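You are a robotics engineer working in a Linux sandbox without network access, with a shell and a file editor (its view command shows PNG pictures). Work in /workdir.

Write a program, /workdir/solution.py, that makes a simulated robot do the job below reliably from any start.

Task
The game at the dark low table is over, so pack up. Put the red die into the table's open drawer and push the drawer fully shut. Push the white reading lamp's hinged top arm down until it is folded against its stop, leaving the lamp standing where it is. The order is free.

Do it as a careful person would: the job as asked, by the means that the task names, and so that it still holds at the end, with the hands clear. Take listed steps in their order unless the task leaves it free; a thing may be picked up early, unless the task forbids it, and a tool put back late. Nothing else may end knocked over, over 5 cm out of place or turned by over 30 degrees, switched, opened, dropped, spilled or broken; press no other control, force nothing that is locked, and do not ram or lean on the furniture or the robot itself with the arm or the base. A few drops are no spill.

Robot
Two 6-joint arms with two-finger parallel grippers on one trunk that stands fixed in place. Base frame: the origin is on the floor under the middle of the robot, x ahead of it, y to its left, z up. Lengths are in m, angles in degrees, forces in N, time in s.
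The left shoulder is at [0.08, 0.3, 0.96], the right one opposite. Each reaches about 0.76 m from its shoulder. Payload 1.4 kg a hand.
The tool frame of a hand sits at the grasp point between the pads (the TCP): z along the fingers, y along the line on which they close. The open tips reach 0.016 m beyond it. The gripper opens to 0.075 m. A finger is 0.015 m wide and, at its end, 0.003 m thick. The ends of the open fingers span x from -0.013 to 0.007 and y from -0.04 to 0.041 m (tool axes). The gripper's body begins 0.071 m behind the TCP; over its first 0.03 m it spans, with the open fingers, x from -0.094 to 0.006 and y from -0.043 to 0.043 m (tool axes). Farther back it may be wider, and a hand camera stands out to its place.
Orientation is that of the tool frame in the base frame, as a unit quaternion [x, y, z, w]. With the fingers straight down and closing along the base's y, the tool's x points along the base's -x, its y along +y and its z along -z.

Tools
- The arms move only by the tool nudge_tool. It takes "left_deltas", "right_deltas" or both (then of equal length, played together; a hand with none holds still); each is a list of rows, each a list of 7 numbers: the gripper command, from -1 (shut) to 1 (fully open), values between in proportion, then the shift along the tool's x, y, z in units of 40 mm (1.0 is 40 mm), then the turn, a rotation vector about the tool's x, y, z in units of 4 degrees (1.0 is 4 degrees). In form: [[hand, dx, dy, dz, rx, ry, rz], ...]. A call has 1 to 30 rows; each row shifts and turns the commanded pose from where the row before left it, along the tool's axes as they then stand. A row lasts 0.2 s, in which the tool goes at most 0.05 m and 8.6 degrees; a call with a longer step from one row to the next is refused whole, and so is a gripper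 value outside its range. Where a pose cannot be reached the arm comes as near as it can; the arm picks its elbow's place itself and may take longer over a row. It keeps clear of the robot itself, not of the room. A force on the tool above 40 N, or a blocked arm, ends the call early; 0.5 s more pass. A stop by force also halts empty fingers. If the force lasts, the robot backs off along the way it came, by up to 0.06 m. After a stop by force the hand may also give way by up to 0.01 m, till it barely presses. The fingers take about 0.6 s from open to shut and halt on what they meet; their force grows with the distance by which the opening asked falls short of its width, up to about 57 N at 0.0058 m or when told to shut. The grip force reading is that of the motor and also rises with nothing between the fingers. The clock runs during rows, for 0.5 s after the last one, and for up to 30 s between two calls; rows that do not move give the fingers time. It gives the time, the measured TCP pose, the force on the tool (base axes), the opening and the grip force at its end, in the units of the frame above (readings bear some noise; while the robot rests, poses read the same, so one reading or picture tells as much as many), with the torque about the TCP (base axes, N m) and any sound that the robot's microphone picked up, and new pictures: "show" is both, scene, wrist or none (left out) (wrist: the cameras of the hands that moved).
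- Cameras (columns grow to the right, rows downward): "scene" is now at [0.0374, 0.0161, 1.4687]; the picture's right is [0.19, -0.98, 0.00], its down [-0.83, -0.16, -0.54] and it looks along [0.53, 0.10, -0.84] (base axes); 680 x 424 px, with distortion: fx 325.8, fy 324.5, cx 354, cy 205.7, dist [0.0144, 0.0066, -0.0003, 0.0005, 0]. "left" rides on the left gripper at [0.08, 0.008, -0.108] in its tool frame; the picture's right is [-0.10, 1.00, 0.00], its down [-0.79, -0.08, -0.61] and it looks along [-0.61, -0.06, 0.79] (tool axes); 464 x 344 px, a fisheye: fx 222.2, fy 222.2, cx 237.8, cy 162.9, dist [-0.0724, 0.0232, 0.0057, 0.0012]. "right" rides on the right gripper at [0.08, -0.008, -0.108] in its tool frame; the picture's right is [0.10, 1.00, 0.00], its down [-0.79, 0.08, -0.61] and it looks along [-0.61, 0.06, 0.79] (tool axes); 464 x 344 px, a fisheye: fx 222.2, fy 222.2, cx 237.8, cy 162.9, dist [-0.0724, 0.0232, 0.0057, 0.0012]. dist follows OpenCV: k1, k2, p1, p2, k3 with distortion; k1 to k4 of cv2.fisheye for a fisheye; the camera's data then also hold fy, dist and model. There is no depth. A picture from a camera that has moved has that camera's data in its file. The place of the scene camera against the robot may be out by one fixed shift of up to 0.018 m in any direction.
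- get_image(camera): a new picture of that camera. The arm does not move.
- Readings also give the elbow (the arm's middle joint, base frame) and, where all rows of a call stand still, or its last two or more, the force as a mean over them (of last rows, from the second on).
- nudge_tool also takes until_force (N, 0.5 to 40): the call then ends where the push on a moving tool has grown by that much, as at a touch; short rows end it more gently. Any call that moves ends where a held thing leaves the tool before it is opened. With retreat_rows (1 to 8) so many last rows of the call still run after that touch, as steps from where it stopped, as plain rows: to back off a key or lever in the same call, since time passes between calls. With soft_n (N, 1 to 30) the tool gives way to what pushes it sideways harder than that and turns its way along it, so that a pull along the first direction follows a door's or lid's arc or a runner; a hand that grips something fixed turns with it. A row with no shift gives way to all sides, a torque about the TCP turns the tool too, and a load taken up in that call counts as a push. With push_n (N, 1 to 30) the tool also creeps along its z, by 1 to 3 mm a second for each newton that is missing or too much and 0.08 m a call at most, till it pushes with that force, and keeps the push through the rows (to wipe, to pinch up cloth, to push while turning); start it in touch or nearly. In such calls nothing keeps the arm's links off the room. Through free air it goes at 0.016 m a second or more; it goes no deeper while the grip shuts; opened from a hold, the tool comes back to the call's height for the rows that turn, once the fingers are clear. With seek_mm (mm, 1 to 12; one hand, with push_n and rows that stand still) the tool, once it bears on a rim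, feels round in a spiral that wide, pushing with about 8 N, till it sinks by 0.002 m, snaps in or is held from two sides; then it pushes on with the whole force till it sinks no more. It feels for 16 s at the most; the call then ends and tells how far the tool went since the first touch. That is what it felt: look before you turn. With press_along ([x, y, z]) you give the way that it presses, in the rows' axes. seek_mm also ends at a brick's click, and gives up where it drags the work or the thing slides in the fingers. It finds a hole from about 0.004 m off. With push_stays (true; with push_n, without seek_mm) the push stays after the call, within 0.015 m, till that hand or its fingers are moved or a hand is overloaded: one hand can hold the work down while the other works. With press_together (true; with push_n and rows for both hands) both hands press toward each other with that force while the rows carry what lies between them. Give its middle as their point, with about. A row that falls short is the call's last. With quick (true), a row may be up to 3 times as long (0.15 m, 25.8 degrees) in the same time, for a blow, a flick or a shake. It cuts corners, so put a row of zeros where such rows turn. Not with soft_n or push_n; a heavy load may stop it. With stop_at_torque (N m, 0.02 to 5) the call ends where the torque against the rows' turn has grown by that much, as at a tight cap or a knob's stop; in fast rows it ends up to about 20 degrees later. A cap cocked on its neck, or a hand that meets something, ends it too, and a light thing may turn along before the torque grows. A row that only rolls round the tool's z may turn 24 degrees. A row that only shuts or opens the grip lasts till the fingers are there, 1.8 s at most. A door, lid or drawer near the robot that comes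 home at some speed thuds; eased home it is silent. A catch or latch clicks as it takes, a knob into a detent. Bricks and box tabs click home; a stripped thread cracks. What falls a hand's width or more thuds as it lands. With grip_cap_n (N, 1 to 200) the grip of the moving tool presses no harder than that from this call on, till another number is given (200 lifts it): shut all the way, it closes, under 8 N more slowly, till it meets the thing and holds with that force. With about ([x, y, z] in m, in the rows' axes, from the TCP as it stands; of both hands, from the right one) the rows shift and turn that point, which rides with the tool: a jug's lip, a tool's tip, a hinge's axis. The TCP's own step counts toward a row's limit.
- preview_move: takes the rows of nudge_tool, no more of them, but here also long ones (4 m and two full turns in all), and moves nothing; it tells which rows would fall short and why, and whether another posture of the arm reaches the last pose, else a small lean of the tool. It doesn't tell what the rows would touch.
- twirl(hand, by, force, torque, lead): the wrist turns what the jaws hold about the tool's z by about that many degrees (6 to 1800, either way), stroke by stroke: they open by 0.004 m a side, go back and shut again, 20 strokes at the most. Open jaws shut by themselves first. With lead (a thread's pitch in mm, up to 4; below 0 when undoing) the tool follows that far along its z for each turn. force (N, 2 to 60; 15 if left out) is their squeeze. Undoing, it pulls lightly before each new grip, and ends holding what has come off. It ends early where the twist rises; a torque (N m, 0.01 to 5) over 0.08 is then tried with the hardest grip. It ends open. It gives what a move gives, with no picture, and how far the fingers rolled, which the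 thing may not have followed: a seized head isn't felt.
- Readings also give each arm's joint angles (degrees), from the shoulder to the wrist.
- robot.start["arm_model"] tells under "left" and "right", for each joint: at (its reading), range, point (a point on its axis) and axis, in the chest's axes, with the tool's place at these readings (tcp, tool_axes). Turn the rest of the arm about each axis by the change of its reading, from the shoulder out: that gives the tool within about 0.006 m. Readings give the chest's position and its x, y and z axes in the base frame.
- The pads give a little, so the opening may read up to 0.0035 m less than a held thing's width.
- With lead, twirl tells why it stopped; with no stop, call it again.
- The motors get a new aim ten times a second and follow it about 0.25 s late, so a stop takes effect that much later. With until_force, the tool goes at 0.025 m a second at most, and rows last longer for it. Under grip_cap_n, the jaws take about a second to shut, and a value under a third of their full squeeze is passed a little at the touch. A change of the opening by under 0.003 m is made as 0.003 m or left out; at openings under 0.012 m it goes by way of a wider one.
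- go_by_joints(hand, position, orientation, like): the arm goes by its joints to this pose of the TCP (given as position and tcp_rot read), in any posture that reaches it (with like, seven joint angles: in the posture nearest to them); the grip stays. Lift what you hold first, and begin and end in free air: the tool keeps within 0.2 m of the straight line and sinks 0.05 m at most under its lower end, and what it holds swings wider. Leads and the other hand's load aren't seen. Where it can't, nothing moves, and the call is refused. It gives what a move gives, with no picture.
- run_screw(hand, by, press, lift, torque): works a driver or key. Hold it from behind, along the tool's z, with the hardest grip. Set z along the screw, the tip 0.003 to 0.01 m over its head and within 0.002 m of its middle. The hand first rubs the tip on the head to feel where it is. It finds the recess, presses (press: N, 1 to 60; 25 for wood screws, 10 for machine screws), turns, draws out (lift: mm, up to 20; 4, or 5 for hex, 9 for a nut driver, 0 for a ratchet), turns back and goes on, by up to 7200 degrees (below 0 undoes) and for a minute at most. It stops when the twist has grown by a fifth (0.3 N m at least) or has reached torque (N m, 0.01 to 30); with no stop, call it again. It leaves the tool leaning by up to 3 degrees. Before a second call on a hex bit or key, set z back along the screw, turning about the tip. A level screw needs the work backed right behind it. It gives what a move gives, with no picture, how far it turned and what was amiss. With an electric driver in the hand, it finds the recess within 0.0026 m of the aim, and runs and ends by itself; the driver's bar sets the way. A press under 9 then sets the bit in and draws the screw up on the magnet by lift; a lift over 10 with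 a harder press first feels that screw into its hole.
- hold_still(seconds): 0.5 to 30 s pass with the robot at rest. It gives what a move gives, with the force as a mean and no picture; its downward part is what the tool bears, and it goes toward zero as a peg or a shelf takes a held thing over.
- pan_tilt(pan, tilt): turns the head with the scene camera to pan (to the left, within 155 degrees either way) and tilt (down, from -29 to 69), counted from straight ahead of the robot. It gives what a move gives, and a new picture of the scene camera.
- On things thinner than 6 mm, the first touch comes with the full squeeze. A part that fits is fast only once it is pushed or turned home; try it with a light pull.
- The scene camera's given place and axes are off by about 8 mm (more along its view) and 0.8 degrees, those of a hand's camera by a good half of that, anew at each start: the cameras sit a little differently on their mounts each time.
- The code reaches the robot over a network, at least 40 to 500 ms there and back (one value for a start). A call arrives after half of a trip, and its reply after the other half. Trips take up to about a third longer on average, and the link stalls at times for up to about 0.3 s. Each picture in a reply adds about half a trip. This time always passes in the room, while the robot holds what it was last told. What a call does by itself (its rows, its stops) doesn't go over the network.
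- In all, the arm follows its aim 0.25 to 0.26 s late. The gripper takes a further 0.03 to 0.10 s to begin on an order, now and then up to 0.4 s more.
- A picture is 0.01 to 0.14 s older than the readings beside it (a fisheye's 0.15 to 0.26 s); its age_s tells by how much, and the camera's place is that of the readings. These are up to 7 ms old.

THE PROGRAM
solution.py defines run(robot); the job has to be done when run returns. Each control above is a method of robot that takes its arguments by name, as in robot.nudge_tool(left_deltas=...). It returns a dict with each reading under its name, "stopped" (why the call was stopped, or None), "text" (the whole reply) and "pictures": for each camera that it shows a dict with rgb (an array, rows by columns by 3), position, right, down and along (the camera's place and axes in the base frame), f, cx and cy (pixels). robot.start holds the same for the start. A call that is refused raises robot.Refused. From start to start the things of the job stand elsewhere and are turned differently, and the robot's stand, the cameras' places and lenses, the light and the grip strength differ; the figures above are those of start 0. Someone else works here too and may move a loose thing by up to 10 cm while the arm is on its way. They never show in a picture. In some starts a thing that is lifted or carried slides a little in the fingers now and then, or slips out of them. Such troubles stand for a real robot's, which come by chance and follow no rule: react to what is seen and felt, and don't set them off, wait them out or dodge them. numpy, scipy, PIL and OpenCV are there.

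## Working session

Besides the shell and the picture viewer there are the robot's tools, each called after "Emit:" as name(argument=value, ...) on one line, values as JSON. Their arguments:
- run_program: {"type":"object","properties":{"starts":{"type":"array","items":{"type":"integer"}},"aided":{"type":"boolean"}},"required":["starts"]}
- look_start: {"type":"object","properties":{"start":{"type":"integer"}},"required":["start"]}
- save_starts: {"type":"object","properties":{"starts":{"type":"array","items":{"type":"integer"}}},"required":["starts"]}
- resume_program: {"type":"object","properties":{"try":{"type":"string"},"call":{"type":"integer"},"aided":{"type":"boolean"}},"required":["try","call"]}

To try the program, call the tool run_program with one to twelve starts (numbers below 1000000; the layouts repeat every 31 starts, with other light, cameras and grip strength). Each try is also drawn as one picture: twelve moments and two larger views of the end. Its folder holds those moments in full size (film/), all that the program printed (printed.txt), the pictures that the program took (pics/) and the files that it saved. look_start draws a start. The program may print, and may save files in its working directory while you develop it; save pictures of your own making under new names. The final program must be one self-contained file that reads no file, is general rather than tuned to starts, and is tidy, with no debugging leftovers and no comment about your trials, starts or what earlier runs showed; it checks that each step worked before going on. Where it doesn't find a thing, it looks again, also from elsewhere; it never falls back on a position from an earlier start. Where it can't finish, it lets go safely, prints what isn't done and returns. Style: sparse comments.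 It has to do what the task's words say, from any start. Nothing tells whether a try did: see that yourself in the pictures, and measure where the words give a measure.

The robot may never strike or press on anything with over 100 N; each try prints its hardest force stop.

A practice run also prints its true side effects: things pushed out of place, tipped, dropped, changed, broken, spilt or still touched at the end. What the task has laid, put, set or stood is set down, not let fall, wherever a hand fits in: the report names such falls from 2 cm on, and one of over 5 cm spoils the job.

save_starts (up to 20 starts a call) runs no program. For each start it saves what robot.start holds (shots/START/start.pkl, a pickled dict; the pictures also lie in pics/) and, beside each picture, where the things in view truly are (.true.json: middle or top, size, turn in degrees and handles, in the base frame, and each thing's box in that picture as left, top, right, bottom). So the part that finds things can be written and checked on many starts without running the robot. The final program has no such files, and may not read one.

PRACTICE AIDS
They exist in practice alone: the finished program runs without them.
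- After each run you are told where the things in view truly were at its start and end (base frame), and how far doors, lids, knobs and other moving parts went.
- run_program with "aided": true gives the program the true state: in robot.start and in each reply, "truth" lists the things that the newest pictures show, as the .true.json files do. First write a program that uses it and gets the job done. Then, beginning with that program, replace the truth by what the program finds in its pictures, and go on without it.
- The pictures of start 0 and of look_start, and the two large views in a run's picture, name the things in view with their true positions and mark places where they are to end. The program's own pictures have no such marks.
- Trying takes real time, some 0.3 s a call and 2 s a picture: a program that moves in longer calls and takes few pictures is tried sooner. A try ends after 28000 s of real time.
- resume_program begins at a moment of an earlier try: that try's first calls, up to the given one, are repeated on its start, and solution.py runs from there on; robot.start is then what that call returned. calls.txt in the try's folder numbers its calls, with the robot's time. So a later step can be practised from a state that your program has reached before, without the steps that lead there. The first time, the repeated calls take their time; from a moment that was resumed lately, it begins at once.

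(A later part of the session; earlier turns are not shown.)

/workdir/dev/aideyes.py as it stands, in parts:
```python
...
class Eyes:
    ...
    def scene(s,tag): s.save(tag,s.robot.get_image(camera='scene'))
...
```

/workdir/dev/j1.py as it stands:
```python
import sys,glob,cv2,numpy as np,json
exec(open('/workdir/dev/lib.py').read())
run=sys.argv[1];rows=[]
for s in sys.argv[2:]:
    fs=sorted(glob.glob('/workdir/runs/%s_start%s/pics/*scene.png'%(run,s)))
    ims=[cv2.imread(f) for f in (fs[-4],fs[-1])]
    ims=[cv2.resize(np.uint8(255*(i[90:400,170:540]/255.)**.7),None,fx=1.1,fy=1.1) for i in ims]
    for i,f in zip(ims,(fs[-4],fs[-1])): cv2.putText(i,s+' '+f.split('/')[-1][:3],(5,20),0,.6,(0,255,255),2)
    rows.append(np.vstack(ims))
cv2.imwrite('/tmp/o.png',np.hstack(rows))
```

Emit:
run_program(starts=[231,232,233,234,235,236,237,238,239,240,241,242])

```text
start 231: the program ran to its end; ended at 286 s after 199 calls; force stops 0; side effects: none; picture: runs/065_start231/film.png
truly, at the start (base frame, m): dice middle [0.687, -0.092, 0.763], turned -17.0 degrees; inside of the low table drawer top [0.621, -0.199, 0.673], turned -135.0 degrees; low table drawer middle [0.598, -0.176, 0.683], slid to 0.12 (shut 0.0, open 0.22); reading lamp head middle [0.578, -0.298, 1.047], turned to -0.0 degrees (shut -86.0, open 0.0); reading lamp key middle [0.617, -0.291, 0.776], slid to -0.0 (shut 0.0, open 0.001); reading lamp middle [0.62, -0.34, 0.905], turned -135.0 degrees; coaster middle [0.628, -0.122, 0.676], turned -135.0 degrees
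truly, at the end (base frame, m): low table drawer middle [0.682, -0.261, 0.683], slid to 0.0 (shut 0.0, open 0.22); reading lamp head middle [0.632, -0.354, 0.962], turned to -86.0 degrees (shut -86.0, open 0.0)
truly, parts that move: low table drawer slides from 0 (shut) to 220 (open) mm: 120 at the start, -0 to 120 on the way, 0 at the end; reading lamp head turns from -86 (shut) to 0 (open) degrees: -0 at the start, -86 to -0 on the way, -86 at the end; reading lamp key slides from 0 (shut) to 1 (open) mm: -0 at the start, -0 to -0 on the way, -0 at the end
Done.

start 232: the program ran to its end; ended at 246 s after 167 calls; force stops 0; side effects: none; picture: runs/065_start232/film.png
truly, at the start (base frame, m): dice middle [0.597, -0.229, 0.763], turned 130.0 degrees; inside of the low table drawer top [0.479, -0.199, 0.673], turned -135.0 degrees; low table drawer middle [0.456, -0.176, 0.683], slid to 0.12 (shut 0.0, open 0.22); reading lamp head middle [0.436, -0.298, 1.047], turned to -0.0 degrees (shut -86.0, open 0.0); reading lamp middle [0.478, -0.34, 0.905], turned -135.0 degrees; bolster middle [0.464, -0.661, 0.582]; reading lamp key middle [0.476, -0.291, 0.776], slid to -0.0 (shut 0.0, open 0.001)
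truly, at the end (base frame, m): low table drawer middle [0.541, -0.261, 0.683], slid to 0.0 (shut 0.0, open 0.22); reading lamp head middle [0.49, -0.352, 0.962], turned to -86.0 degrees (shut -86.0, open 0.0); reading lamp middle [0.476, -0.339, 0.905], turned -132.0 degrees; reading lamp key middle [0.471, -0.291, 0.776], slid to -0.0 (shut 0.0, open 0.001)
truly, parts that move: low table drawer slides from 0 (shut) to 220 (open) mm: 120 at the start, -0 to 120 on the way, 0 at the end; reading lamp head turns from -86 (shut) to 0 (open) degrees: -0 at the start, -86 to -0 on the way, -86 at the end; reading lamp key slides from 0 (shut) to 1 (open) mm: -0 at the start, -0 to -0 on the way, -0 at the end
Done.

start 233: the program ran to its end; ended at 291 s after 195 calls; force stops 0; side effects: none; picture: runs/065_start233/film.png
truly, at the start (base frame, m): dice middle [0.581, 0.112, 0.763], turned -60.0 degrees; inside of the low table drawer top [0.553, 0.055, 0.673], turned -45.0 degrees; low table drawer middle [0.53, 0.032, 0.683], slid to 0.12 (shut 0.0, open 0.22); reading lamp head middle [0.651, 0.012, 1.047], turned to -0.0 degrees (shut -86.0, open 0.0); coaster middle [0.475, 0.062, 0.676], turned -45.0 degrees; reading lamp key middle [0.645, 0.052, 0.776], slid to -0.0 (shut 0.0, open 0.001); reading lamp middle [0.693, 0.054, 0.905], turned -45.0 degrees; low table middle [0.778, 0.28, 0.632], turned -45.0 degrees
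truly, at the end (base frame, m): dice middle [0.609, 0.052, 0.681], turned 43.0 degrees; low table drawer middle [0.615, 0.117, 0.683], slid to 0.0 (shut 0.0, open 0.22); reading lamp head middle [0.709, 0.069, 0.962], turned to -86.0 degrees (shut -86.0, open 0.0)
truly, parts that move: low table drawer slides from 0 (shut) to 220 (open) mm: 120 at the start, -0 to 120 on the way, 0 at the end; reading lamp head turns from -86 (shut) to 0 (open) degrees: -0 at the start, -86 to -0 on the way, -86 at the end; reading lamp key slides from 0 (shut) to 1 (open) mm: -0 at the start, -0 to -0 on the way, -0 at the end
Done.

start 234: the program ran to its end; ended at 320 s after 193 calls; force stops 0; side effects: none; picture: runs/065_start234/film.png
truly, at the start (base frame, m): dice middle [0.653, 0.074, 0.763], turned -60.0 degrees; inside of the low table drawer top [0.55, -0.058, 0.673], turned -135.0 degrees; low table drawer middle [0.527, -0.035, 0.683], slid to 0.12 (shut 0.0, open 0.22); reading lamp head middle [0.507, -0.156, 1.047], turned to -0.0 degrees (shut -86.0, open 0.0); reading lamp middle [0.549, -0.198, 0.905], turned -135.0 degrees; reading lamp key middle [0.547, -0.15, 0.776], slid to -0.0 (shut 0.0, open 0.001); coaster middle [0.557, 0.02, 0.676], turned -135.0 degrees; bolster middle [0.535, -0.52, 0.582]; low table middle [0.775, -0.283, 0.632], turned -135.0 degrees
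truly, at the end (base frame, m): dice middle [0.548, -0.117, 0.681], turned -46.0 degrees; low table drawer middle [0.612, -0.12, 0.683], slid to 0.0 (shut 0.0, open 0.22); reading lamp head middle [0.563, -0.212, 0.962], turned to -86.0 degrees (shut -86.0, open 0.0)
truly, parts that move: low table drawer slides from 0 (shut) to 220 (open) mm: 120 at the start, -0 to 120 on the way, 0 at the end; reading lamp head turns from -86 (shut) to 0 (open) degrees: -0 at the start, -86 to -0 on the way, -86 at the end; reading lamp key slides from 0 (shut) to 1 (open) mm: -0 at the start, -0 to -0 on the way, -0 at the end
Done.

start 235: the program ran to its end; ended at 271 s after 178 calls; force stops 0; side effects: none; picture: runs/065_start235/film.png
truly, at the start (base frame, m): dice middle [0.441, 0.185, 0.763], turned 50.0 degrees; inside of the low table drawer top [0.553, -0.016, 0.673], turned -45.0 degrees; low table drawer middle [0.53, -0.039, 0.683], slid to 0.12 (shut 0.0, open 0.22); reading lamp head middle [0.651, -0.059, 1.047], turned to -0.0 degrees (shut -86.0, open 0.0); coaster middle [0.475, -0.008, 0.676], turned -45.0 degrees; reading lamp key middle [0.645, -0.019, 0.776], slid to -0.0 (shut 0.0, open 0.001); cushion middle [0.472, 0.559, 0.564]; low table middle [0.778, 0.21, 0.632], turned -45.0 degrees; reading lamp middle [0.693, -0.017, 0.905], turned -45.0 degrees
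truly, at the end (base frame, m): dice middle [0.605, -0.023, 0.681], turned 45.0 degrees; low table drawer middle [0.615, 0.046, 0.683], slid to 0.0 (shut 0.0, open 0.22); reading lamp head middle [0.708, -0.004, 0.962], turned to -85.8 degrees (shut -86.0, open 0.0)
truly, parts that move: low table drawer slides from 0 (shut) to 220 (open) mm: 120 at the start, -0 to 120 on the way, 0 at the end; reading lamp head turns from -86 (shut) to 0 (open) degrees: -0 at the start, -86 to -0 on the way, -85.8 at the end; reading lamp key slides from 0 (shut) to 1 (open) mm: -0 at the start, -0 to -0 on the way, -0 at the end
Done.

start 236: the program ran to its end; ended at 329 s after 228 calls; force stops 0; side effects: none; picture: runs/065_start236/film.png
truly, at the start (base frame, m): dice middle [0.531, 0.207, 0.763], turned 83.0 degrees; inside of the low table drawer top [0.624, -0.016, 0.673], turned -45.0 degrees; low table drawer middle [0.6, -0.039, 0.683], slid to 0.12 (shut 0.0, open 0.22); reading lamp head middle [0.722, -0.059, 1.047], turned to -0.0 degrees (shut -86.0, open 0.0); coaster middle [0.546, -0.008, 0.676], turned -45.0 degrees; cushion middle [0.543, 0.559, 0.564]
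truly, at the end (base frame, m): dice middle [0.68, -0.017, 0.681], turned 46.0 degrees; low table drawer middle [0.685, 0.046, 0.683], slid to 0.0 (shut 0.0, open 0.22); reading lamp head middle [0.776, -0.002, 0.962], turned to -85.7 degrees (shut -86.0, open 0.0)
truly, parts that move: low table drawer slides from 0 (shut) to 220 (open) mm: 120 at the start, -0 to 120 on the way, 0 at the end; reading lamp head turns from -86 (shut) to 0 (open) degrees: -0 at the start, -85.7 to -0 on the way, -85.7 at the end; reading lamp key slides from 0 (shut) to 1 (open) mm: -0 at the start, -0 to -0 on the way, -0 at the end
Interrupted: the die is not where it was
Done.

start 237: the program ran to its end; ended at 310 s after 195 calls; force stops 0; side effects: none; picture: runs/065_start237/film.png
truly, at the start (base frame, m): dice middle [0.606, 0.064, 0.763], turned -96.0 degrees; inside of the low table drawer top [0.55, -0.058, 0.673], turned -135.0 degrees; low table drawer middle [0.527, -0.035, 0.683], slid to 0.12 (shut 0.0, open 0.22); reading lamp head middle [0.507, -0.156, 1.047], turned to -0.0 degrees (shut -86.0, open 0.0); reading lamp middle [0.549, -0.198, 0.905], turned -135.0 degrees; reading lamp key middle [0.547, -0.15, 0.776], slid to -0.0 (shut 0.0, open 0.001); coaster middle [0.557, 0.02, 0.676], turned -135.0 degrees; bolster middle [0.535, -0.52, 0.582]; low table middle [0.775, -0.283, 0.632], turned -135.0 degrees
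truly, at the end (base frame, m): dice middle [0.547, -0.115, 0.681], turned -133.0 degrees; low table drawer middle [0.612, -0.12, 0.683], slid to 0.0 (shut 0.0, open 0.22); reading lamp head middle [0.563, -0.212, 0.962], turned to -85.9 degrees (shut -86.0, open 0.0)
truly, parts that move: low table drawer slides from 0 (shut) to 220 (open) mm: 120 at the start, -0 to 120 on the way, 0 at the end; reading lamp head turns from -86 (shut) to 0 (open) degrees: -0 at the start, -86 to -0 on the way, -85.9 at the end; reading lamp key slides from 0 (shut) to 1 (open) mm: -0 at the start, -0 to -0 on the way, -0 at the end
Interrupted: the die is not where it was
Done.

start 238: the program ran to its end; ended at 279 s after 180 calls; force stops 0; side effects: none; picture: runs/065_start238/film.png
truly, at the start (base frame, m): dice middle [0.558, -0.07, 0.763], turned -38.0 degrees; inside of the low table drawer top [0.479, -0.129, 0.673], turned -135.0 degrees; low table drawer middle [0.456, -0.105, 0.683], slid to 0.12 (shut 0.0, open 0.22); reading lamp head middle [0.436, -0.227, 1.047], turned to -0.0 degrees (shut -86.0, open 0.0); reading lamp middle [0.478, -0.269, 0.905], turned -135.0 degrees; reading lamp key middle [0.476, -0.221, 0.776], slid to -0.0 (shut 0.0, open 0.001); coaster middle [0.486, -0.051, 0.676], turned -135.0 degrees; low table middle [0.705, -0.354, 0.632], turned -135.0 degrees; bolster middle [0.464, -0.59, 0.582]
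truly, at the end (base frame, m): dice middle [0.479, -0.184, 0.681], turned -136.0 degrees; low table drawer middle [0.541, -0.19, 0.683], slid to 0.0 (shut 0.0, open 0.22); reading lamp head middle [0.493, -0.283, 0.962], turned to -86.0 degrees (shut -86.0, open 0.0); reading lamp middle [0.479, -0.269, 0.905], turned -136.0 degrees
truly, parts that move: low table drawer slides from 0 (shut) to 220 (open) mm: 120 at the start, -0 to 120 on the way, 0 at the end; reading lamp head turns from -86 (shut) to 0 (open) degrees: -0 at the start, -86 to -0 on the way, -86 at the end; reading lamp key slides from 0 (shut) to 1 (open) mm: -0 at the start, -0 to -0 on the way, -0 at the end
Done.

start 239: the program ran to its end; ended at 266 s after 190 calls; force stops 0; side effects: none; picture: runs/065_start239/film.png
truly, at the start (base frame, m): dice middle [0.619, -0.047, 0.763], turned -79.0 degrees; low table drawer middle [0.6, -0.18, 0.683], slid to 0.12 (shut 0.0, open 0.22); reading lamp head middle [0.722, -0.2, 1.047], turned to -0.0 degrees (shut -86.0, open 0.0); coaster middle [0.546, -0.15, 0.676], turned -45.0 degrees; cushion middle [0.543, 0.417, 0.564]; reading lamp middle [0.764, -0.158, 0.905], turned -45.0 degrees
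truly, at the end (base frame, m): low table drawer middle [0.685, -0.095, 0.683], slid to 0.0 (shut 0.0, open 0.22); reading lamp head middle [0.777, -0.144, 0.962], turned to -86.0 degrees (shut -86.0, open 0.0)
truly, parts that move: low table drawer slides from 0 (shut) to 220 (open) mm: 120 at the start, 0 to 120 on the way, 0 at the end; reading lamp head turns from -86 (shut) to 0 (open) degrees: -0 at the start, -86 to -0 on the way, -86 at the end; reading lamp key slides from 0 (shut) to 1 (open) mm: -0 at the start, -0 to -0 on the way, -0 at the end
Interrupted: the die is not where it was
Done.

start 240: the program ran to its end; ended at 240 s after 176 calls; force stops 0; side effects: none; picture: runs/065_start240/film.png
truly, at the start (base frame, m): dice middle [0.566, 0.192, 0.763], turned -7.0 degrees; inside of the low table drawer top [0.553, 0.055, 0.673], turned -45.0 degrees; low table drawer middle [0.53, 0.032, 0.683], slid to 0.12 (shut 0.0, open 0.22); reading lamp head middle [0.651, 0.012, 1.047], turned to -0.0 degrees (shut -86.0, open 0.0); coaster middle [0.475, 0.062, 0.676], turned -45.0 degrees; reading lamp key middle [0.645, 0.052, 0.776], slid to -0.0 (shut 0.0, open 0.001); reading lamp middle [0.693, 0.054, 0.905], turned -45.0 degrees; low table middle [0.778, 0.28, 0.632], turned -45.0 degrees
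truly, at the end (base frame, m): dice middle [0.607, 0.052, 0.681], turned 39.0 degrees; low table drawer middle [0.615, 0.117, 0.683], slid to 0.0 (shut 0.0, open 0.22); reading lamp head middle [0.709, 0.068, 0.962], turned to -86.0 degrees (shut -86.0, open 0.0)
truly, parts that move: low table drawer slides from 0 (shut) to 220 (open) mm: 120 at the start, -0 to 120 on the way, 0 at the end; reading lamp head turns from -86 (shut) to 0 (open) degrees: -0 at the start, -86 to -0 on the way, -86 at the end; reading lamp key slides from 0 (shut) to 1 (open) mm: -0 at the start, -0 to -0 on the way, -0 at the end
Done.

start 241: the program ran to its end; ended at 256 s after 173 calls; force stops 0; side effects: none; picture: runs/065_start241/film.png
truly, at the start (base frame, m): dice middle [0.578, 0.275, 0.763], turned 84.0 degrees; inside of the low table drawer top [0.553, 0.055, 0.673], turned -45.0 degrees; low table drawer middle [0.53, 0.032, 0.683], slid to 0.12 (shut 0.0, open 0.22); reading lamp head middle [0.651, 0.012, 1.047], turned to -0.0 degrees (shut -86.0, open 0.0); coaster middle [0.475, 0.062, 0.676], turned -45.0 degrees; reading lamp key middle [0.645, 0.052, 0.776], slid to -0.0 (shut 0.0, open 0.001); reading lamp middle [0.693, 0.054, 0.905], turned -45.0 degrees; low table middle [0.778, 0.28, 0.632], turned -45.0 degrees
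truly, at the end (base frame, m): dice middle [0.609, 0.051, 0.681], turned 134.0 degrees; low table drawer middle [0.615, 0.117, 0.683], slid to 0.0 (shut 0.0, open 0.22); reading lamp head middle [0.707, 0.068, 0.962], turned to -85.8 degrees (shut -86.0, open 0.0)
truly, parts that move: low table drawer slides from 0 (shut) to 220 (open) mm: 120 at the start, -0 to 120 on the way, 0 at the end; reading lamp head turns from -86 (shut) to 0 (open) degrees: -0 at the start, -86 to -0 on the way, -85.8 at the end; reading lamp key slides from 0 (shut) to 1 (open) mm: -0 at the start, -0 to -0 on the way, -0 at the end
Done.

start 242: the program ran to its end; ended at 243 s after 177 calls; force stops 0; side effects: none; picture: runs/065_start242/film.png
truly, at the start (base frame, m): dice middle [0.505, 0.038, 0.763], turned 47.0 degrees; inside of the low table drawer top [0.553, 0.055, 0.673], turned -45.0 degrees; low table drawer middle [0.53, 0.032, 0.683], slid to 0.12 (shut 0.0, open 0.22); reading lamp head middle [0.651, 0.012, 1.047], turned to -0.0 degrees (shut -86.0, open 0.0); coaster middle [0.475, 0.062, 0.676], turned -45.0 degrees; reading lamp key middle [0.645, 0.052, 0.776], slid to -0.0 (shut 0.0, open 0.001); reading lamp middle [0.693, 0.054, 0.905], turned -45.0 degrees; low table middle [0.778, 0.28, 0.632], turned -45.0 degrees
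truly, at the end (base frame, m): low table drawer middle [0.615, 0.117, 0.683], slid to 0.0 (shut 0.0, open 0.22); reading lamp head middle [0.708, 0.068, 0.962], turned to -86.0 degrees (shut -86.0, open 0.0)
truly, parts that move: low table drawer slides from 0 (shut) to 220 (open) mm: 120 at the start, -0 to 120 on the way, 0 at the end; reading lamp head turns from -86 (shut) to 0 (open) degrees: -0 at the start, -86 to -0 on the way, -86 at the end; reading lamp key slides from 0 (shut) to 1 (open) mm: -0 at the start, -0 to -0 on the way, -0 at the end
Done.
```

```bash
cd /workdir/dev; python3 j1.py 065 231 232 239 242
```

```text
(no output)
```

View /tmp/o.png

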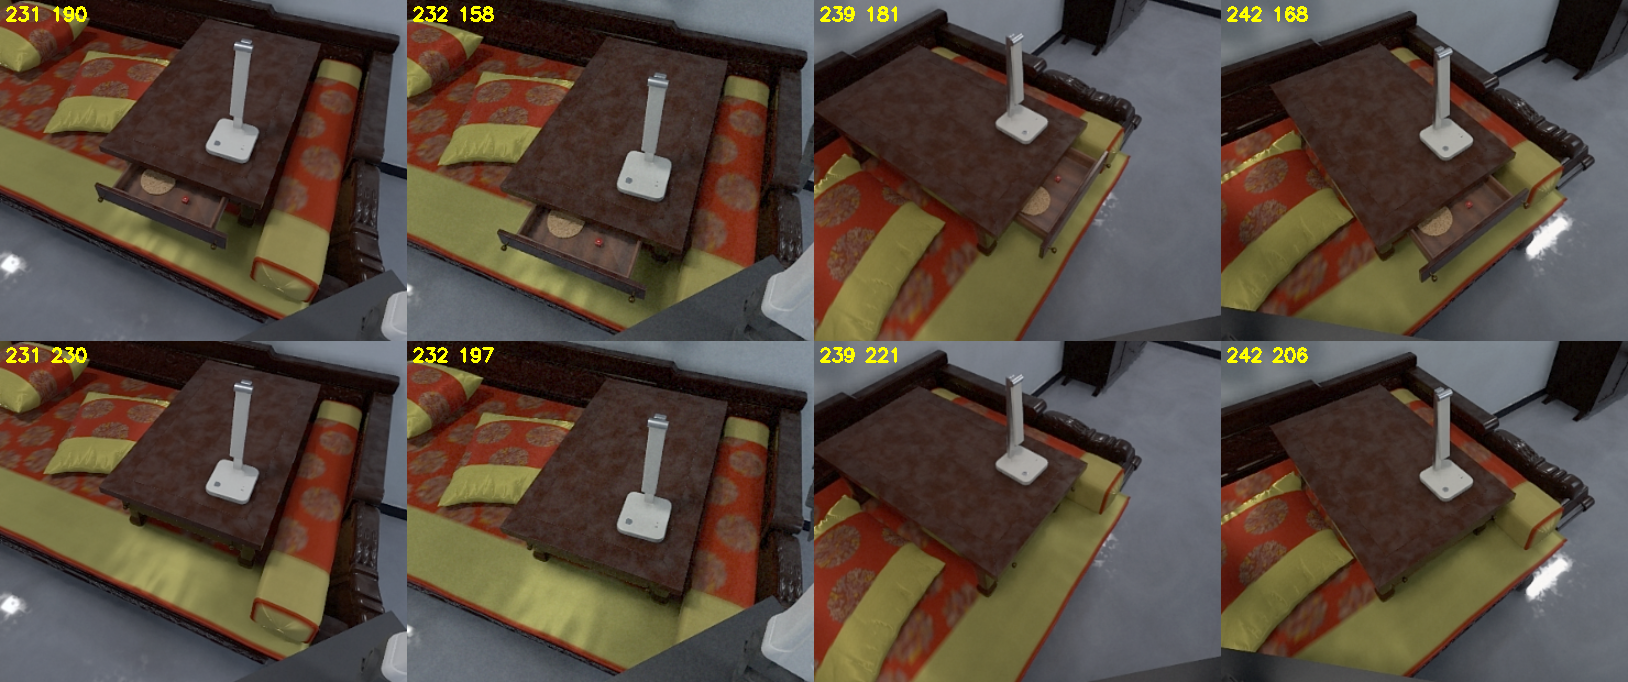

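Emit:
run_program(starts=[243,244,245,246,247,248,249,250,251])

```text
start 243: the program ran to its end; ended at 260 s after 185 calls; force stops 0; side effects: none; picture: runs/066_start243/film.png
truly, at the start (base frame, m): dice middle [0.585, -0.056, 0.763], turned -54.0 degrees; low table drawer middle [0.447, -0.202, 0.683], slid to 0.12 (shut 0.0, open 0.22); reading lamp head middle [0.519, -0.302, 1.047], turned to -0.0 degrees (shut -86.0, open 0.0); reading lamp key middle [0.542, -0.269, 0.776], slid to -0.0 (shut 0.0, open 0.001); coaster middle [0.43, -0.142, 0.676], turned -90.0 degrees; reading lamp middle [0.578, -0.302, 0.905], turned -90.0 degrees; low table middle [0.798, -0.202, 0.632], turned -90.0 degrees
truly, at the end (base frame, m): low table drawer middle [0.567, -0.202, 0.683], slid to 0.0 (shut 0.0, open 0.22); reading lamp head middle [0.601, -0.302, 0.962], turned to -86.0 degrees (shut -86.0, open 0.0)
truly, parts that move: low table drawer slides from 0 (shut) to 220 (open) mm: 120 at the start, -0 to 120 on the way, 0 at the end; reading lamp head turns from -86 (shut) to 0 (open) degrees: -0 at the start, -86 to -0 on the way, -86 at the end; reading lamp key slides from 0 (shut) to 1 (open) mm: -0 at the start, -0 to -0 on the way, -0 at the end
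Done.

start 244: the program ran to its end; ended at 259 s after 191 calls; force stops 0; side effects: none; picture: runs/066_start244/film.png
truly, at the start (base frame, m): dice middle [0.634, -0.332, 0.763], turned 124.0 degrees; inside of the low table drawer top [0.55, -0.27, 0.673], turned -135.0 degrees; low table drawer middle [0.527, -0.247, 0.683], slid to 0.12 (shut 0.0, open 0.22); reading lamp head middle [0.507, -0.368, 1.047], turned to -0.0 degrees (shut -86.0, open 0.0); reading lamp middle [0.549, -0.41, 0.905], turned -135.0 degrees; reading lamp key middle [0.547, -0.362, 0.776], slid to -0.0 (shut 0.0, open 0.001)
truly, at the end (base frame, m): low table drawer middle [0.612, -0.332, 0.683], slid to 0.0 (shut 0.0, open 0.22); reading lamp head middle [0.563, -0.425, 0.962], turned to -86.0 degrees (shut -86.0, open 0.0); reading lamp middle [0.549, -0.411, 0.905], turned -135.0 degrees; reading lamp key middle [0.547, -0.362, 0.776], slid to -0.0 (shut 0.0, open 0.001)
truly, parts that move: low table drawer slides from 0 (shut) to 220 (open) mm: 120 at the start, -0 to 120 on the way, 0 at the end; reading lamp head turns from -86 (shut) to 0 (open) degrees: -0 at the start, -86 to -0 on the way, -86 at the end; reading lamp key slides from 0 (shut) to 1 (open) mm: -0 at the start, -0 to -0 on the way, -0 at the end
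Interrupted: the die is not where it was
Done.

start 245: the program ran to its end; ended at 301 s after 208 calls; force stops 0; side effects: none; picture: runs/066_start245/film.png
truly, at the start (base frame, m): dice middle [0.65, -0.067, 0.763], turned -51.0 degrees; inside of the low table drawer top [0.479, -0.129, 0.673], turned -135.0 degrees; low table drawer middle [0.456, -0.105, 0.683], slid to 0.12 (shut 0.0, open 0.22); reading lamp head middle [0.436, -0.227, 1.047], turned to -0.0 degrees (shut -86.0, open 0.0); reading lamp middle [0.478, -0.269, 0.905], turned -135.0 degrees; reading lamp key middle [0.476, -0.221, 0.776], slid to -0.0 (shut 0.0, open 0.001); coaster middle [0.486, -0.051, 0.676], turned -135.0 degrees; low table middle [0.705, -0.354, 0.632], turned -135.0 degrees; bolster middle [0.464, -0.59, 0.582]
truly, at the end (base frame, m): dice middle [0.473, -0.185, 0.681], turned -136.0 degrees; low table drawer middle [0.541, -0.19, 0.683], slid to 0.0 (shut 0.0, open 0.22); reading lamp head middle [0.494, -0.283, 0.962], turned to -85.9 degrees (shut -86.0, open 0.0); reading lamp middle [0.48, -0.269, 0.905], turned -137.0 degrees; reading lamp key middle [0.479, -0.22, 0.776], slid to -0.0 (shut 0.0, open 0.001)
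truly, parts that move: low table drawer slides from 0 (shut) to 220 (open) mm: 120 at the start, -0 to 120 on the way, 0 at the end; reading lamp head turns from -86 (shut) to 0 (open) degrees: -0 at the start, -86 to -0 on the way, -85.9 at the end; reading lamp key slides from 0 (shut) to 1 (open) mm: -0 at the start, -0 to -0 on the way, -0 at the end
Done.

start 246: the program ran to its end; ended at 265 s after 187 calls; force stops 0; side effects: none; picture: runs/066_start246/film.png
truly, at the start (base frame, m): dice middle [0.603, 0.088, 0.763], turned 134.0 degrees; inside of the low table drawer top [0.553, 0.055, 0.673], turned -45.0 degrees; low table drawer middle [0.53, 0.032, 0.683], slid to 0.12 (shut 0.0, open 0.22); reading lamp head middle [0.651, 0.012, 1.047], turned to -0.0 degrees (shut -86.0, open 0.0); coaster middle [0.475, 0.062, 0.676], turned -45.0 degrees; reading lamp key middle [0.645, 0.052, 0.776], slid to -0.0 (shut 0.0, open 0.001); reading lamp middle [0.693, 0.054, 0.905], turned -45.0 degrees; low table middle [0.778, 0.28, 0.632], turned -45.0 degrees
truly, at the end (base frame, m): dice middle [0.604, 0.047, 0.681], turned -140.0 degrees; low table drawer middle [0.615, 0.117, 0.683], slid to 0.0 (shut 0.0, open 0.22); reading lamp head middle [0.708, 0.068, 0.962], turned to -86.0 degrees (shut -86.0, open 0.0)
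truly, parts that move: low table drawer slides from 0 (shut) to 220 (open) mm: 120 at the start, -0 to 120 on the way, 0 at the end; reading lamp head turns from -86 (shut) to 0 (open) degrees: -0 at the start, -86 to -0 on the way, -86 at the end; reading lamp key slides from 0 (shut) to 1 (open) mm: -0 at the start, -0 to -0 on the way, -0 at the end
Done.

start 247: the program ran to its end; ended at 241 s after 177 calls; force stops 0; side effects: none; picture: runs/066_start247/film.png
truly, at the start (base frame, m): dice middle [0.532, 0.018, 0.763], turned -15.0 degrees; inside of the low table drawer top [0.553, 0.055, 0.673], turned -45.0 degrees; low table drawer middle [0.53, 0.032, 0.683], slid to 0.12 (shut 0.0, open 0.22); reading lamp head middle [0.651, 0.012, 1.047], turned to -0.0 degrees (shut -86.0, open 0.0); coaster middle [0.475, 0.062, 0.676], turned -45.0 degrees; reading lamp key middle [0.645, 0.052, 0.776], slid to -0.0 (shut 0.0, open 0.001); reading lamp middle [0.693, 0.054, 0.905], turned -45.0 degrees; low table middle [0.778, 0.28, 0.632], turned -45.0 degrees
truly, at the end (base frame, m): low table drawer middle [0.615, 0.117, 0.683], slid to 0.0 (shut 0.0, open 0.22); reading lamp head middle [0.707, 0.068, 0.962], turned to -86.0 degrees (shut -86.0, open 0.0)
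truly, parts that move: low table drawer slides from 0 (shut) to 220 (open) mm: 120 at the start, -0 to 120 on the way, 0 at the end; reading lamp head turns from -86 (shut) to 0 (open) degrees: -0 at the start, -86 to -0 on the way, -86 at the end; reading lamp key slides from 0 (shut) to 1 (open) mm: -0 at the start, -0 to -0 on the way, -0 at the end
Done.

start 248: the program ran to its end; ended at 309 s after 229 calls; force stops 0; side effects: none; picture: runs/066_start248/film.png
truly, at the start (base frame, m): dice middle [0.554, 0.221, 0.763], turned 92.0 degrees; inside of the low table drawer top [0.624, -0.016, 0.673], turned -45.0 degrees; low table drawer middle [0.6, -0.039, 0.683], slid to 0.12 (shut 0.0, open 0.22); reading lamp head middle [0.722, -0.059, 1.047], turned to -0.0 degrees (shut -86.0, open 0.0); coaster middle [0.546, -0.008, 0.676], turned -45.0 degrees; cushion middle [0.543, 0.559, 0.564]; reading lamp key middle [0.716, -0.019, 0.776], slid to -0.0 (shut 0.0, open 0.001)
truly, at the end (base frame, m): dice middle [0.676, -0.019, 0.681], turned 38.0 degrees; low table drawer middle [0.685, 0.046, 0.683], slid to 0.0 (shut 0.0, open 0.22); reading lamp head middle [0.777, -0.001, 0.962], turned to -86.0 degrees (shut -86.0, open 0.0)
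truly, parts that move: low table drawer slides from 0 (shut) to 220 (open) mm: 120 at the start, -0 to 120 on the way, 0 at the end; reading lamp head turns from -86 (shut) to 0 (open) degrees: -0 at the start, -86 to -0 on the way, -86 at the end; reading lamp key slides from 0 (shut) to 1 (open) mm: -0 at the start, -0 to -0 on the way, -0 at the end
Done.

start 249: the program ran to its end; ended at 264 s after 170 calls; force stops 0; side effects: none; picture: runs/066_start249/film.png
truly, at the start (base frame, m): dice middle [0.45, 0.182, 0.763], turned 111.0 degrees; inside of the low table drawer top [0.553, 0.055, 0.673], turned -45.0 degrees; low table drawer middle [0.53, 0.032, 0.683], slid to 0.12 (shut 0.0, open 0.22); reading lamp head middle [0.651, 0.012, 1.047], turned to -0.0 degrees (shut -86.0, open 0.0); coaster middle [0.475, 0.062, 0.676], turned -45.0 degrees; reading lamp key middle [0.645, 0.052, 0.776], slid to -0.0 (shut 0.0, open 0.001); reading lamp middle [0.693, 0.054, 0.905], turned -45.0 degrees; low table middle [0.778, 0.28, 0.632], turned -45.0 degrees
truly, at the end (base frame, m): dice middle [0.607, 0.056, 0.681], turned -137.0 degrees; low table drawer middle [0.615, 0.117, 0.683], slid to 0.0 (shut 0.0, open 0.22); reading lamp head middle [0.709, 0.066, 0.962], turned to -86.0 degrees (shut -86.0, open 0.0)
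truly, parts that move: low table drawer slides from 0 (shut) to 220 (open) mm: 120 at the start, -0 to 120 on the way, 0 at the end; reading lamp head turns from -86 (shut) to 0 (open) degrees: -0 at the start, -86 to -0 on the way, -86 at the end; reading lamp key slides from 0 (shut) to 1 (open) mm: -0 at the start, -0 to -0 on the way, -0 at the end
Done.

start 250: the program ran to its end; ended at 280 s after 204 calls; force stops 0; side effects: none; picture: runs/066_start250/film.png
truly, at the start (base frame, m): dice middle [0.552, 0.124, 0.763], turned 3.0 degrees; inside of the low table drawer top [0.624, -0.016, 0.673], turned -45.0 degrees; low table drawer middle [0.6, -0.039, 0.683], slid to 0.12 (shut 0.0, open 0.22); reading lamp head middle [0.722, -0.059, 1.047], turned to -0.0 degrees (shut -86.0, open 0.0); coaster middle [0.546, -0.008, 0.676], turned -45.0 degrees; cushion middle [0.543, 0.559, 0.564]
truly, at the end (base frame, m): dice middle [0.68, -0.016, 0.681], turned 44.0 degrees; low table drawer middle [0.685, 0.046, 0.683], slid to 0.0 (shut 0.0, open 0.22); reading lamp head middle [0.774, 0.0, 0.962], turned to -85.2 degrees (shut -86.0, open 0.0)
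truly, parts that move: low table drawer slides from 0 (shut) to 220 (open) mm: 120 at the start, -0 to 120 on the way, 0 at the end; reading lamp head turns from -86 (shut) to 0 (open) degrees: -0 at the start, -85.2 to -0 on the way, -85.2 at the end; reading lamp key slides from 0 (shut) to 1 (open) mm: -0 at the start, -0 to -0 on the way, -0 at the end
Interrupted: the die is not where it was
Done.

start 251: the program ran to its end; ended at 240 s after 167 calls; force stops 0; side effects: none; picture: runs/066_start251/film.png
truly, at the start (base frame, m): dice middle [0.566, 0.064, 0.763], turned 168.0 degrees; inside of the low table drawer top [0.553, 0.055, 0.673], turned -45.0 degrees; low table drawer middle [0.53, 0.032, 0.683], slid to 0.12 (shut 0.0, open 0.22); reading lamp head middle [0.651, 0.012, 1.047], turned to -0.0 degrees (shut -86.0, open 0.0); coaster middle [0.475, 0.062, 0.676], turned -45.0 degrees; reading lamp key middle [0.645, 0.052, 0.776], slid to -0.0 (shut 0.0, open 0.001); reading lamp middle [0.693, 0.054, 0.905], turned -45.0 degrees; low table middle [0.778, 0.28, 0.632], turned -45.0 degrees
truly, at the end (base frame, m): dice middle [0.609, 0.046, 0.681], turned -142.0 degrees; low table drawer middle [0.615, 0.117, 0.683], slid to 0.0 (shut 0.0, open 0.22); reading lamp head middle [0.707, 0.067, 0.962], turned to -86.0 degrees (shut -86.0, open 0.0)
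truly, parts that move: low table drawer slides from 0 (shut) to 220 (open) mm: 120 at the start, -0 to 120 on the way, 0 at the end; reading lamp head turns from -86 (shut) to 0 (open) degrees: -0 at the start, -86 to -0 on the way, -86 at the end; reading lamp key slides from 0 (shut) to 1 (open) mm: -0 at the start, -0 to -0 on the way, -0 at the end
Done.
```

Emit:
run_program(starts=[252,253,254,255,256,257,258,259,260,261])

```text
start 252: the program ran to its end; ended at 263 s after 174 calls; force stops 0; side effects: none; picture: runs/067_start252/film.png
truly, at the start (base frame, m): dice middle [0.568, 0.103, 0.763], turned 139.0 degrees; inside of the low table drawer top [0.553, 0.055, 0.673], turned -45.0 degrees; low table drawer middle [0.53, 0.032, 0.683], slid to 0.12 (shut 0.0, open 0.22); reading lamp head middle [0.651, 0.012, 1.047], turned to -0.0 degrees (shut -86.0, open 0.0); coaster middle [0.475, 0.062, 0.676], turned -45.0 degrees; reading lamp middle [0.693, 0.054, 0.905], turned -45.0 degrees; low table middle [0.778, 0.28, 0.632], turned -45.0 degrees
truly, at the end (base frame, m): dice middle [0.609, 0.052, 0.681], turned -135.0 degrees; low table drawer middle [0.615, 0.117, 0.683], slid to 0.0 (shut 0.0, open 0.22); reading lamp head middle [0.708, 0.067, 0.962], turned to -86.0 degrees (shut -86.0, open 0.0)
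truly, parts that move: low table drawer slides from 0 (shut) to 220 (open) mm: 120 at the start, -0 to 120 on the way, 0 at the end; reading lamp head turns from -86 (shut) to 0 (open) degrees: -0 at the start, -86 to -0 on the way, -86 at the end; reading lamp key slides from 0 (shut) to 1 (open) mm: -0 at the start, -0 to -0 on the way, -0 at the end
Done.

start 253: the program ran to its end; ended at 240 s after 170 calls; force stops 0; side effects: none; picture: runs/067_start253/film.png
truly, at the start (base frame, m): dice middle [0.435, 0.194, 0.763], turned 51.0 degrees; inside of the low table drawer top [0.553, 0.055, 0.673], turned -45.0 degrees; low table drawer middle [0.53, 0.032, 0.683], slid to 0.12 (shut 0.0, open 0.22); reading lamp head middle [0.651, 0.012, 1.047], turned to -0.0 degrees (shut -86.0, open 0.0); coaster middle [0.475, 0.062, 0.676], turned -45.0 degrees; reading lamp key middle [0.645, 0.052, 0.776], slid to -0.0 (shut 0.0, open 0.001); reading lamp middle [0.693, 0.054, 0.905], turned -45.0 degrees; low table middle [0.778, 0.28, 0.632], turned -45.0 degrees
truly, at the end (base frame, m): dice middle [0.594, 0.071, 0.681], turned 131.0 degrees; low table drawer middle [0.615, 0.117, 0.683], slid to 0.0 (shut 0.0, open 0.22); reading lamp head middle [0.707, 0.067, 0.962], turned to -86.0 degrees (shut -86.0, open 0.0)
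truly, parts that move: low table drawer slides from 0 (shut) to 220 (open) mm: 120 at the start, -0 to 120 on the way, 0 at the end; reading lamp head turns from -86 (shut) to 0 (open) degrees: -0 at the start, -86 to -0 on the way, -86 at the end; reading lamp key slides from 0 (shut) to 1 (open) mm: -0 at the start, -0 to -0 on the way, -0 at the end
Done.

start 254: the program ran to its end; ended at 271 s after 174 calls; force stops 0; side effects: none; picture: runs/067_start254/film.png
truly, at the start (base frame, m): dice middle [0.7, -0.16, 0.763], turned -48.0 degrees; inside of the low table drawer top [0.621, -0.199, 0.673], turned -135.0 degrees; low table drawer middle [0.598, -0.176, 0.683], slid to 0.12 (shut 0.0, open 0.22); reading lamp head middle [0.578, -0.298, 1.047], turned to -0.0 degrees (shut -86.0, open 0.0); reading lamp key middle [0.617, -0.291, 0.776], slid to -0.0 (shut 0.0, open 0.001); reading lamp middle [0.62, -0.34, 0.905], turned -135.0 degrees; coaster middle [0.628, -0.122, 0.676], turned -135.0 degrees
truly, at the end (base frame, m): low table drawer middle [0.682, -0.261, 0.683], slid to 0.0 (shut 0.0, open 0.22); reading lamp head middle [0.634, -0.355, 0.962], turned to -86.0 degrees (shut -86.0, open 0.0)
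truly, parts that move: low table drawer slides from 0 (shut) to 220 (open) mm: 120 at the start, -0 to 120 on the way, 0 at the end; reading lamp head turns from -86 (shut) to 0 (open) degrees: -0 at the start, -86 to -0 on the way, -86 at the end; reading lamp key slides from 0 (shut) to 1 (open) mm: -0 at the start, -0 to -0 on the way, -0 at the end
Done.

start 255: the program ran to its end; ended at 278 s after 179 calls; force stops 0; side effects: none; picture: runs/067_start255/film.png
truly, at the start (base frame, m): dice middle [0.532, 0.301, 0.763], turned 162.0 degrees; inside of the low table drawer top [0.553, 0.126, 0.673], turned -45.0 degrees; low table drawer middle [0.53, 0.103, 0.683], slid to 0.12 (shut 0.0, open 0.22); reading lamp head middle [0.651, 0.083, 1.047], turned to -0.0 degrees (shut -86.0, open 0.0); coaster middle [0.475, 0.133, 0.676], turned -45.0 degrees; reading lamp key middle [0.645, 0.122, 0.776], slid to -0.0 (shut 0.0, open 0.001); reading lamp middle [0.693, 0.125, 0.905], turned -45.0 degrees; low table middle [0.778, 0.351, 0.632], turned -45.0 degrees
truly, at the end (base frame, m): dice middle [0.613, 0.129, 0.681], turned -135.0 degrees; low table drawer middle [0.615, 0.187, 0.683], slid to 0.0 (shut 0.0, open 0.22); reading lamp head middle [0.706, 0.138, 0.962], turned to -85.1 degrees (shut -86.0, open 0.0)
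truly, parts that move: low table drawer slides from 0 (shut) to 220 (open) mm: 120 at the start, -0 to 120 on the way, 0 at the end; reading lamp head turns from -86 (shut) to 0 (open) degrees: -0 at the start, -85.1 to -0 on the way, -85.1 at the end; reading lamp key slides from 0 (shut) to 1 (open) mm: -0 at the start, -0 to -0 on the way, -0 at the end
Done.

start 256: the program ran to its end; ended at 226 s after 174 calls; force stops 0; side effects: none; picture: runs/067_start256/film.png
truly, at the start (base frame, m): dice middle [0.585, -0.058, 0.763], turned -155.0 degrees; low table drawer middle [0.497, -0.152, 0.683], slid to 0.12 (shut 0.0, open 0.22); reading lamp head middle [0.569, -0.252, 1.047], turned to -0.0 degrees (shut -86.0, open 0.0); reading lamp key middle [0.592, -0.219, 0.776], slid to -0.0 (shut 0.0, open 0.001); coaster middle [0.48, -0.092, 0.676], turned -90.0 degrees; reading lamp middle [0.628, -0.252, 0.905], turned -90.0 degrees
truly, at the end (base frame, m): low table drawer middle [0.617, -0.152, 0.683], slid to 0.0 (shut 0.0, open 0.22); reading lamp head middle [0.648, -0.252, 0.962], turned to -86.0 degrees (shut -86.0, open 0.0)
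truly, parts that move: low table drawer slides from 0 (shut) to 220 (open) mm: 120 at the start, -0 to 120 on the way, 0 at the end; reading lamp head turns from -86 (shut) to 0 (open) degrees: -0 at the start, -86 to -0 on the way, -86 at the end; reading lamp key slides from 0 (shut) to 1 (open) mm: -0 at the start, -0 to -0 on the way, -0 at the end
Done.

start 257: the program ran to its end; ended at 248 s after 181 calls; force stops 0; side effects: none; picture: runs/067_start257/film.png
truly, at the start (base frame, m): dice middle [0.506, 0.098, 0.763], turned 111.0 degrees; inside of the low table drawer top [0.553, 0.055, 0.673], turned -45.0 degrees; low table drawer middle [0.53, 0.032, 0.683], slid to 0.12 (shut 0.0, open 0.22); reading lamp head middle [0.651, 0.012, 1.047], turned to -0.0 degrees (shut -86.0, open 0.0); coaster middle [0.475, 0.062, 0.676], turned -45.0 degrees; reading lamp key middle [0.645, 0.052, 0.776], slid to -0.0 (shut 0.0, open 0.001); reading lamp middle [0.693, 0.054, 0.905], turned -45.0 degrees; low table middle [0.778, 0.28, 0.632], turned -45.0 degrees
truly, at the end (base frame, m): dice middle [0.606, 0.05, 0.681], turned 134.0 degrees; low table drawer middle [0.615, 0.117, 0.683], slid to 0.0 (shut 0.0, open 0.22); reading lamp head middle [0.707, 0.067, 0.962], turned to -85.3 degrees (shut -86.0, open 0.0)
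truly, parts that move: low table drawer slides from 0 (shut) to 220 (open) mm: 120 at the start, -0 to 120 on the way, 0 at the end; reading lamp head turns from -86 (shut) to 0 (open) degrees: -0 at the start, -85.3 to -0 on the way, -85.3 at the end; reading lamp key slides from 0 (shut) to 1 (open) mm: -0 at the start, -0 to -0 on the way, -0 at the end
Done.

start 258: the program ran to its end; ended at 291 s after 176 calls; force stops 0; side effects: none; picture: runs/067_start258/film.png
truly, at the start (base frame, m): dice middle [0.52, -0.023, 0.763], turned -70.0 degrees; inside of the low table drawer top [0.55, -0.058, 0.673], turned -135.0 degrees; low table drawer middle [0.527, -0.035, 0.683], slid to 0.12 (shut 0.0, open 0.22); reading lamp head middle [0.507, -0.156, 1.047], turned to -0.0 degrees (shut -86.0, open 0.0); reading lamp middle [0.549, -0.198, 0.905], turned -135.0 degrees; reading lamp key middle [0.547, -0.15, 0.776], slid to -0.0 (shut 0.0, open 0.001); coaster middle [0.557, 0.02, 0.676], turned -135.0 degrees; bolster middle [0.535, -0.52, 0.582]; low table middle [0.775, -0.283, 0.632], turned -135.0 degrees
truly, at the end (base frame, m): dice middle [0.557, -0.127, 0.681], turned -43.0 degrees; low table drawer middle [0.612, -0.12, 0.683], slid to 0.0 (shut 0.0, open 0.22); reading lamp head middle [0.563, -0.212, 0.962], turned to -86.0 degrees (shut -86.0, open 0.0)
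truly, parts that move: low table drawer slides from 0 (shut) to 220 (open) mm: 120 at the start, -0 to 120 on the way, 0 at the end; reading lamp head turns from -86 (shut) to 0 (open) degrees: -0 at the start, -86 to -0 on the way, -86 at the end; reading lamp key slides from 0 (shut) to 1 (open) mm: -0 at the start, -0 to -0 on the way, -0 at the end
Done.

start 259: the program ran to its end; ended at 360 s after 236 calls; force stops 0; side effects: none; picture: runs/067_start259/film.png
truly, at the start (base frame, m): dice middle [0.553, 0.049, 0.763], turned -28.0 degrees; inside of the low table drawer top [0.624, -0.016, 0.673], turned -45.0 degrees; low table drawer middle [0.6, -0.039, 0.683], slid to 0.12 (shut 0.0, open 0.22); reading lamp head middle [0.722, -0.059, 1.047], turned to -0.0 degrees (shut -86.0, open 0.0); coaster middle [0.546, -0.008, 0.676], turned -45.0 degrees; cushion middle [0.543, 0.559, 0.564]
truly, at the end (base frame, m): low table drawer middle [0.685, 0.046, 0.683], slid to 0.0 (shut 0.0, open 0.22); reading lamp head middle [0.775, -0.001, 0.962], turned to -86.0 degrees (shut -86.0, open 0.0)
truly, parts that move: low table drawer slides from 0 (shut) to 220 (open) mm: 120 at the start, -0 to 120 on the way, 0 at the end; reading lamp head turns from -86 (shut) to 0 (open) degrees: -0 at the start, -86 to -0 on the way, -86 at the end; reading lamp key slides from 0 (shut) to 1 (open) mm: -0 at the start, -0 to -0 on the way, -0 at the end
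Interrupted: the die is not where it was
Done.

start 260: the program ran to its end; ended at 292 s after 176 calls; force stops 0; side effects: none; picture: runs/067_start260/film.png
truly, at the start (base frame, m): dice middle [0.546, 0.035, 0.763], turned -64.0 degrees; inside of the low table drawer top [0.553, 0.055, 0.673], turned -45.0 degrees; low table drawer middle [0.53, 0.032, 0.683], slid to 0.12 (shut 0.0, open 0.22); reading lamp head middle [0.651, 0.012, 1.047], turned to -0.0 degrees (shut -86.0, open 0.0); coaster middle [0.475, 0.062, 0.676], turned -45.0 degrees; reading lamp middle [0.693, 0.054, 0.905], turned -45.0 degrees; low table middle [0.778, 0.28, 0.632], turned -45.0 degrees
truly, at the end (base frame, m): low table drawer middle [0.615, 0.117, 0.683], slid to 0.0 (shut 0.0, open 0.22); reading lamp head middle [0.708, 0.068, 0.962], turned to -86.0 degrees (shut -86.0, open 0.0)
truly, parts that move: low table drawer slides from 0 (shut) to 220 (open) mm: 120 at the start, -0 to 120 on the way, 0 at the end; reading lamp head turns from -86 (shut) to 0 (open) degrees: -0 at the start, -86 to -0 on the way, -86 at the end; reading lamp key slides from 0 (shut) to 1 (open) mm: -0 at the start, -0 to -0 on the way, -0 at the end
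Done.

start 261: the program ran to its end; ended at 237 s after 168 calls; force stops 0; side effects: none; picture: runs/067_start261/film.png
truly, at the start (base frame, m): dice middle [0.608, 0.089, 0.763], turned 54.0 degrees; inside of the low table drawer top [0.553, 0.055, 0.673], turned -45.0 degrees; low table drawer middle [0.53, 0.032, 0.683], slid to 0.12 (shut 0.0, open 0.22); reading lamp head middle [0.651, 0.012, 1.047], turned to -0.0 degrees (shut -86.0, open 0.0); coaster middle [0.475, 0.062, 0.676], turned -45.0 degrees; reading lamp key middle [0.645, 0.052, 0.776], slid to -0.0 (shut 0.0, open 0.001); reading lamp middle [0.693, 0.054, 0.905], turned -45.0 degrees; low table middle [0.778, 0.28, 0.632], turned -45.0 degrees
truly, at the end (base frame, m): dice middle [0.608, 0.048, 0.681], turned 133.0 degrees; low table drawer middle [0.615, 0.117, 0.683], slid to 0.0 (shut 0.0, open 0.22); reading lamp head middle [0.708, 0.068, 0.962], turned to -86.0 degrees (shut -86.0, open 0.0)
truly, parts that move: low table drawer slides from 0 (shut) to 220 (open) mm: 120 at the start, -0 to 120 on the way, 0 at the end; reading lamp head turns from -86 (shut) to 0 (open) degrees: -0 at the start, -86 to -0 on the way, -86 at the end; reading lamp key slides from 0 (shut) to 1 (open) mm: -0 at the start, -0 to -0 on the way, -0 at the end
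Done.
```

```bash
cd /workdir/dev; python3 j1.py 066 243 244 247; cp /tmp/o.png /tmp/a.png; python3 j1.py 067 254 256 259 260; cp /tmp/o.png /tmp/b.png
cat > j7.py <<'EOF'
import glob,cv2,numpy as np
rows=[]
for d in ['065_start236','065_start237','065_start239','066_start244','066_start250','067_start259']:
    fs=sorted(glob.glob('/workdir/runs/%s/pics/*scene.png'%d))
    col=[]
    for f in (fs[-7],fs[-6]):
        i=cv2.imread(f);i=np.ascontiguousarray(np.uint8(255*(i[90:330,200:500]/255.)**.7));cv2.putText(i,d[-3:]+' '+f.split('/')[-1][:3],(5,20),0,.6,(0,255,255),2);col.append(i)
    rows.append(np.vstack(col))
cv2.imwrite('/tmp/c.png',np.hstack(rows))
EOF
python3 j7.py; cmp ../solution.py ../solution_v3.bak && echo same; grep -nE "open\(|pickle|truth|#" ../solution.py
```

```text
same
49:# ---- The robot. A posture is (swing, upper arm's elevation, elbow, wrist pitch, wrist yaw, roll).
54:LOWEST = radians([-140, -22, 12, -69, -80, -112])  # A straighter elbow can tip over backward and stay there.
197:        self.high = 0.006  # By how much the fingers' height reads too high.
301:# ---- The things. The table's frame has its origin under the middle of the top's front edge and x into the table.
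366:# ---- Fitting the outlines of solids to a picture
570:# ---- Finding the things
592:# Colours: blur, shade and the shade's spread.
599:# By how much the unknowns may be off.
755:        if (arm.tcp + arm.axes @ CAMERA)[2] < TOP + arm.high + DIE:  # From so low the top hides it.
785:# ---- Plans
789:RELAYED, STRAINED = 5, 10  # What a change of hands and a posture near the limits cost.
792:# Views for a hand's camera in the table's frame: near, highest and lowest point, and slant.
944:# ---- The job
1026:        if start < HALFWAY + radians(12):  # A steeper head shows poorly from here.
```

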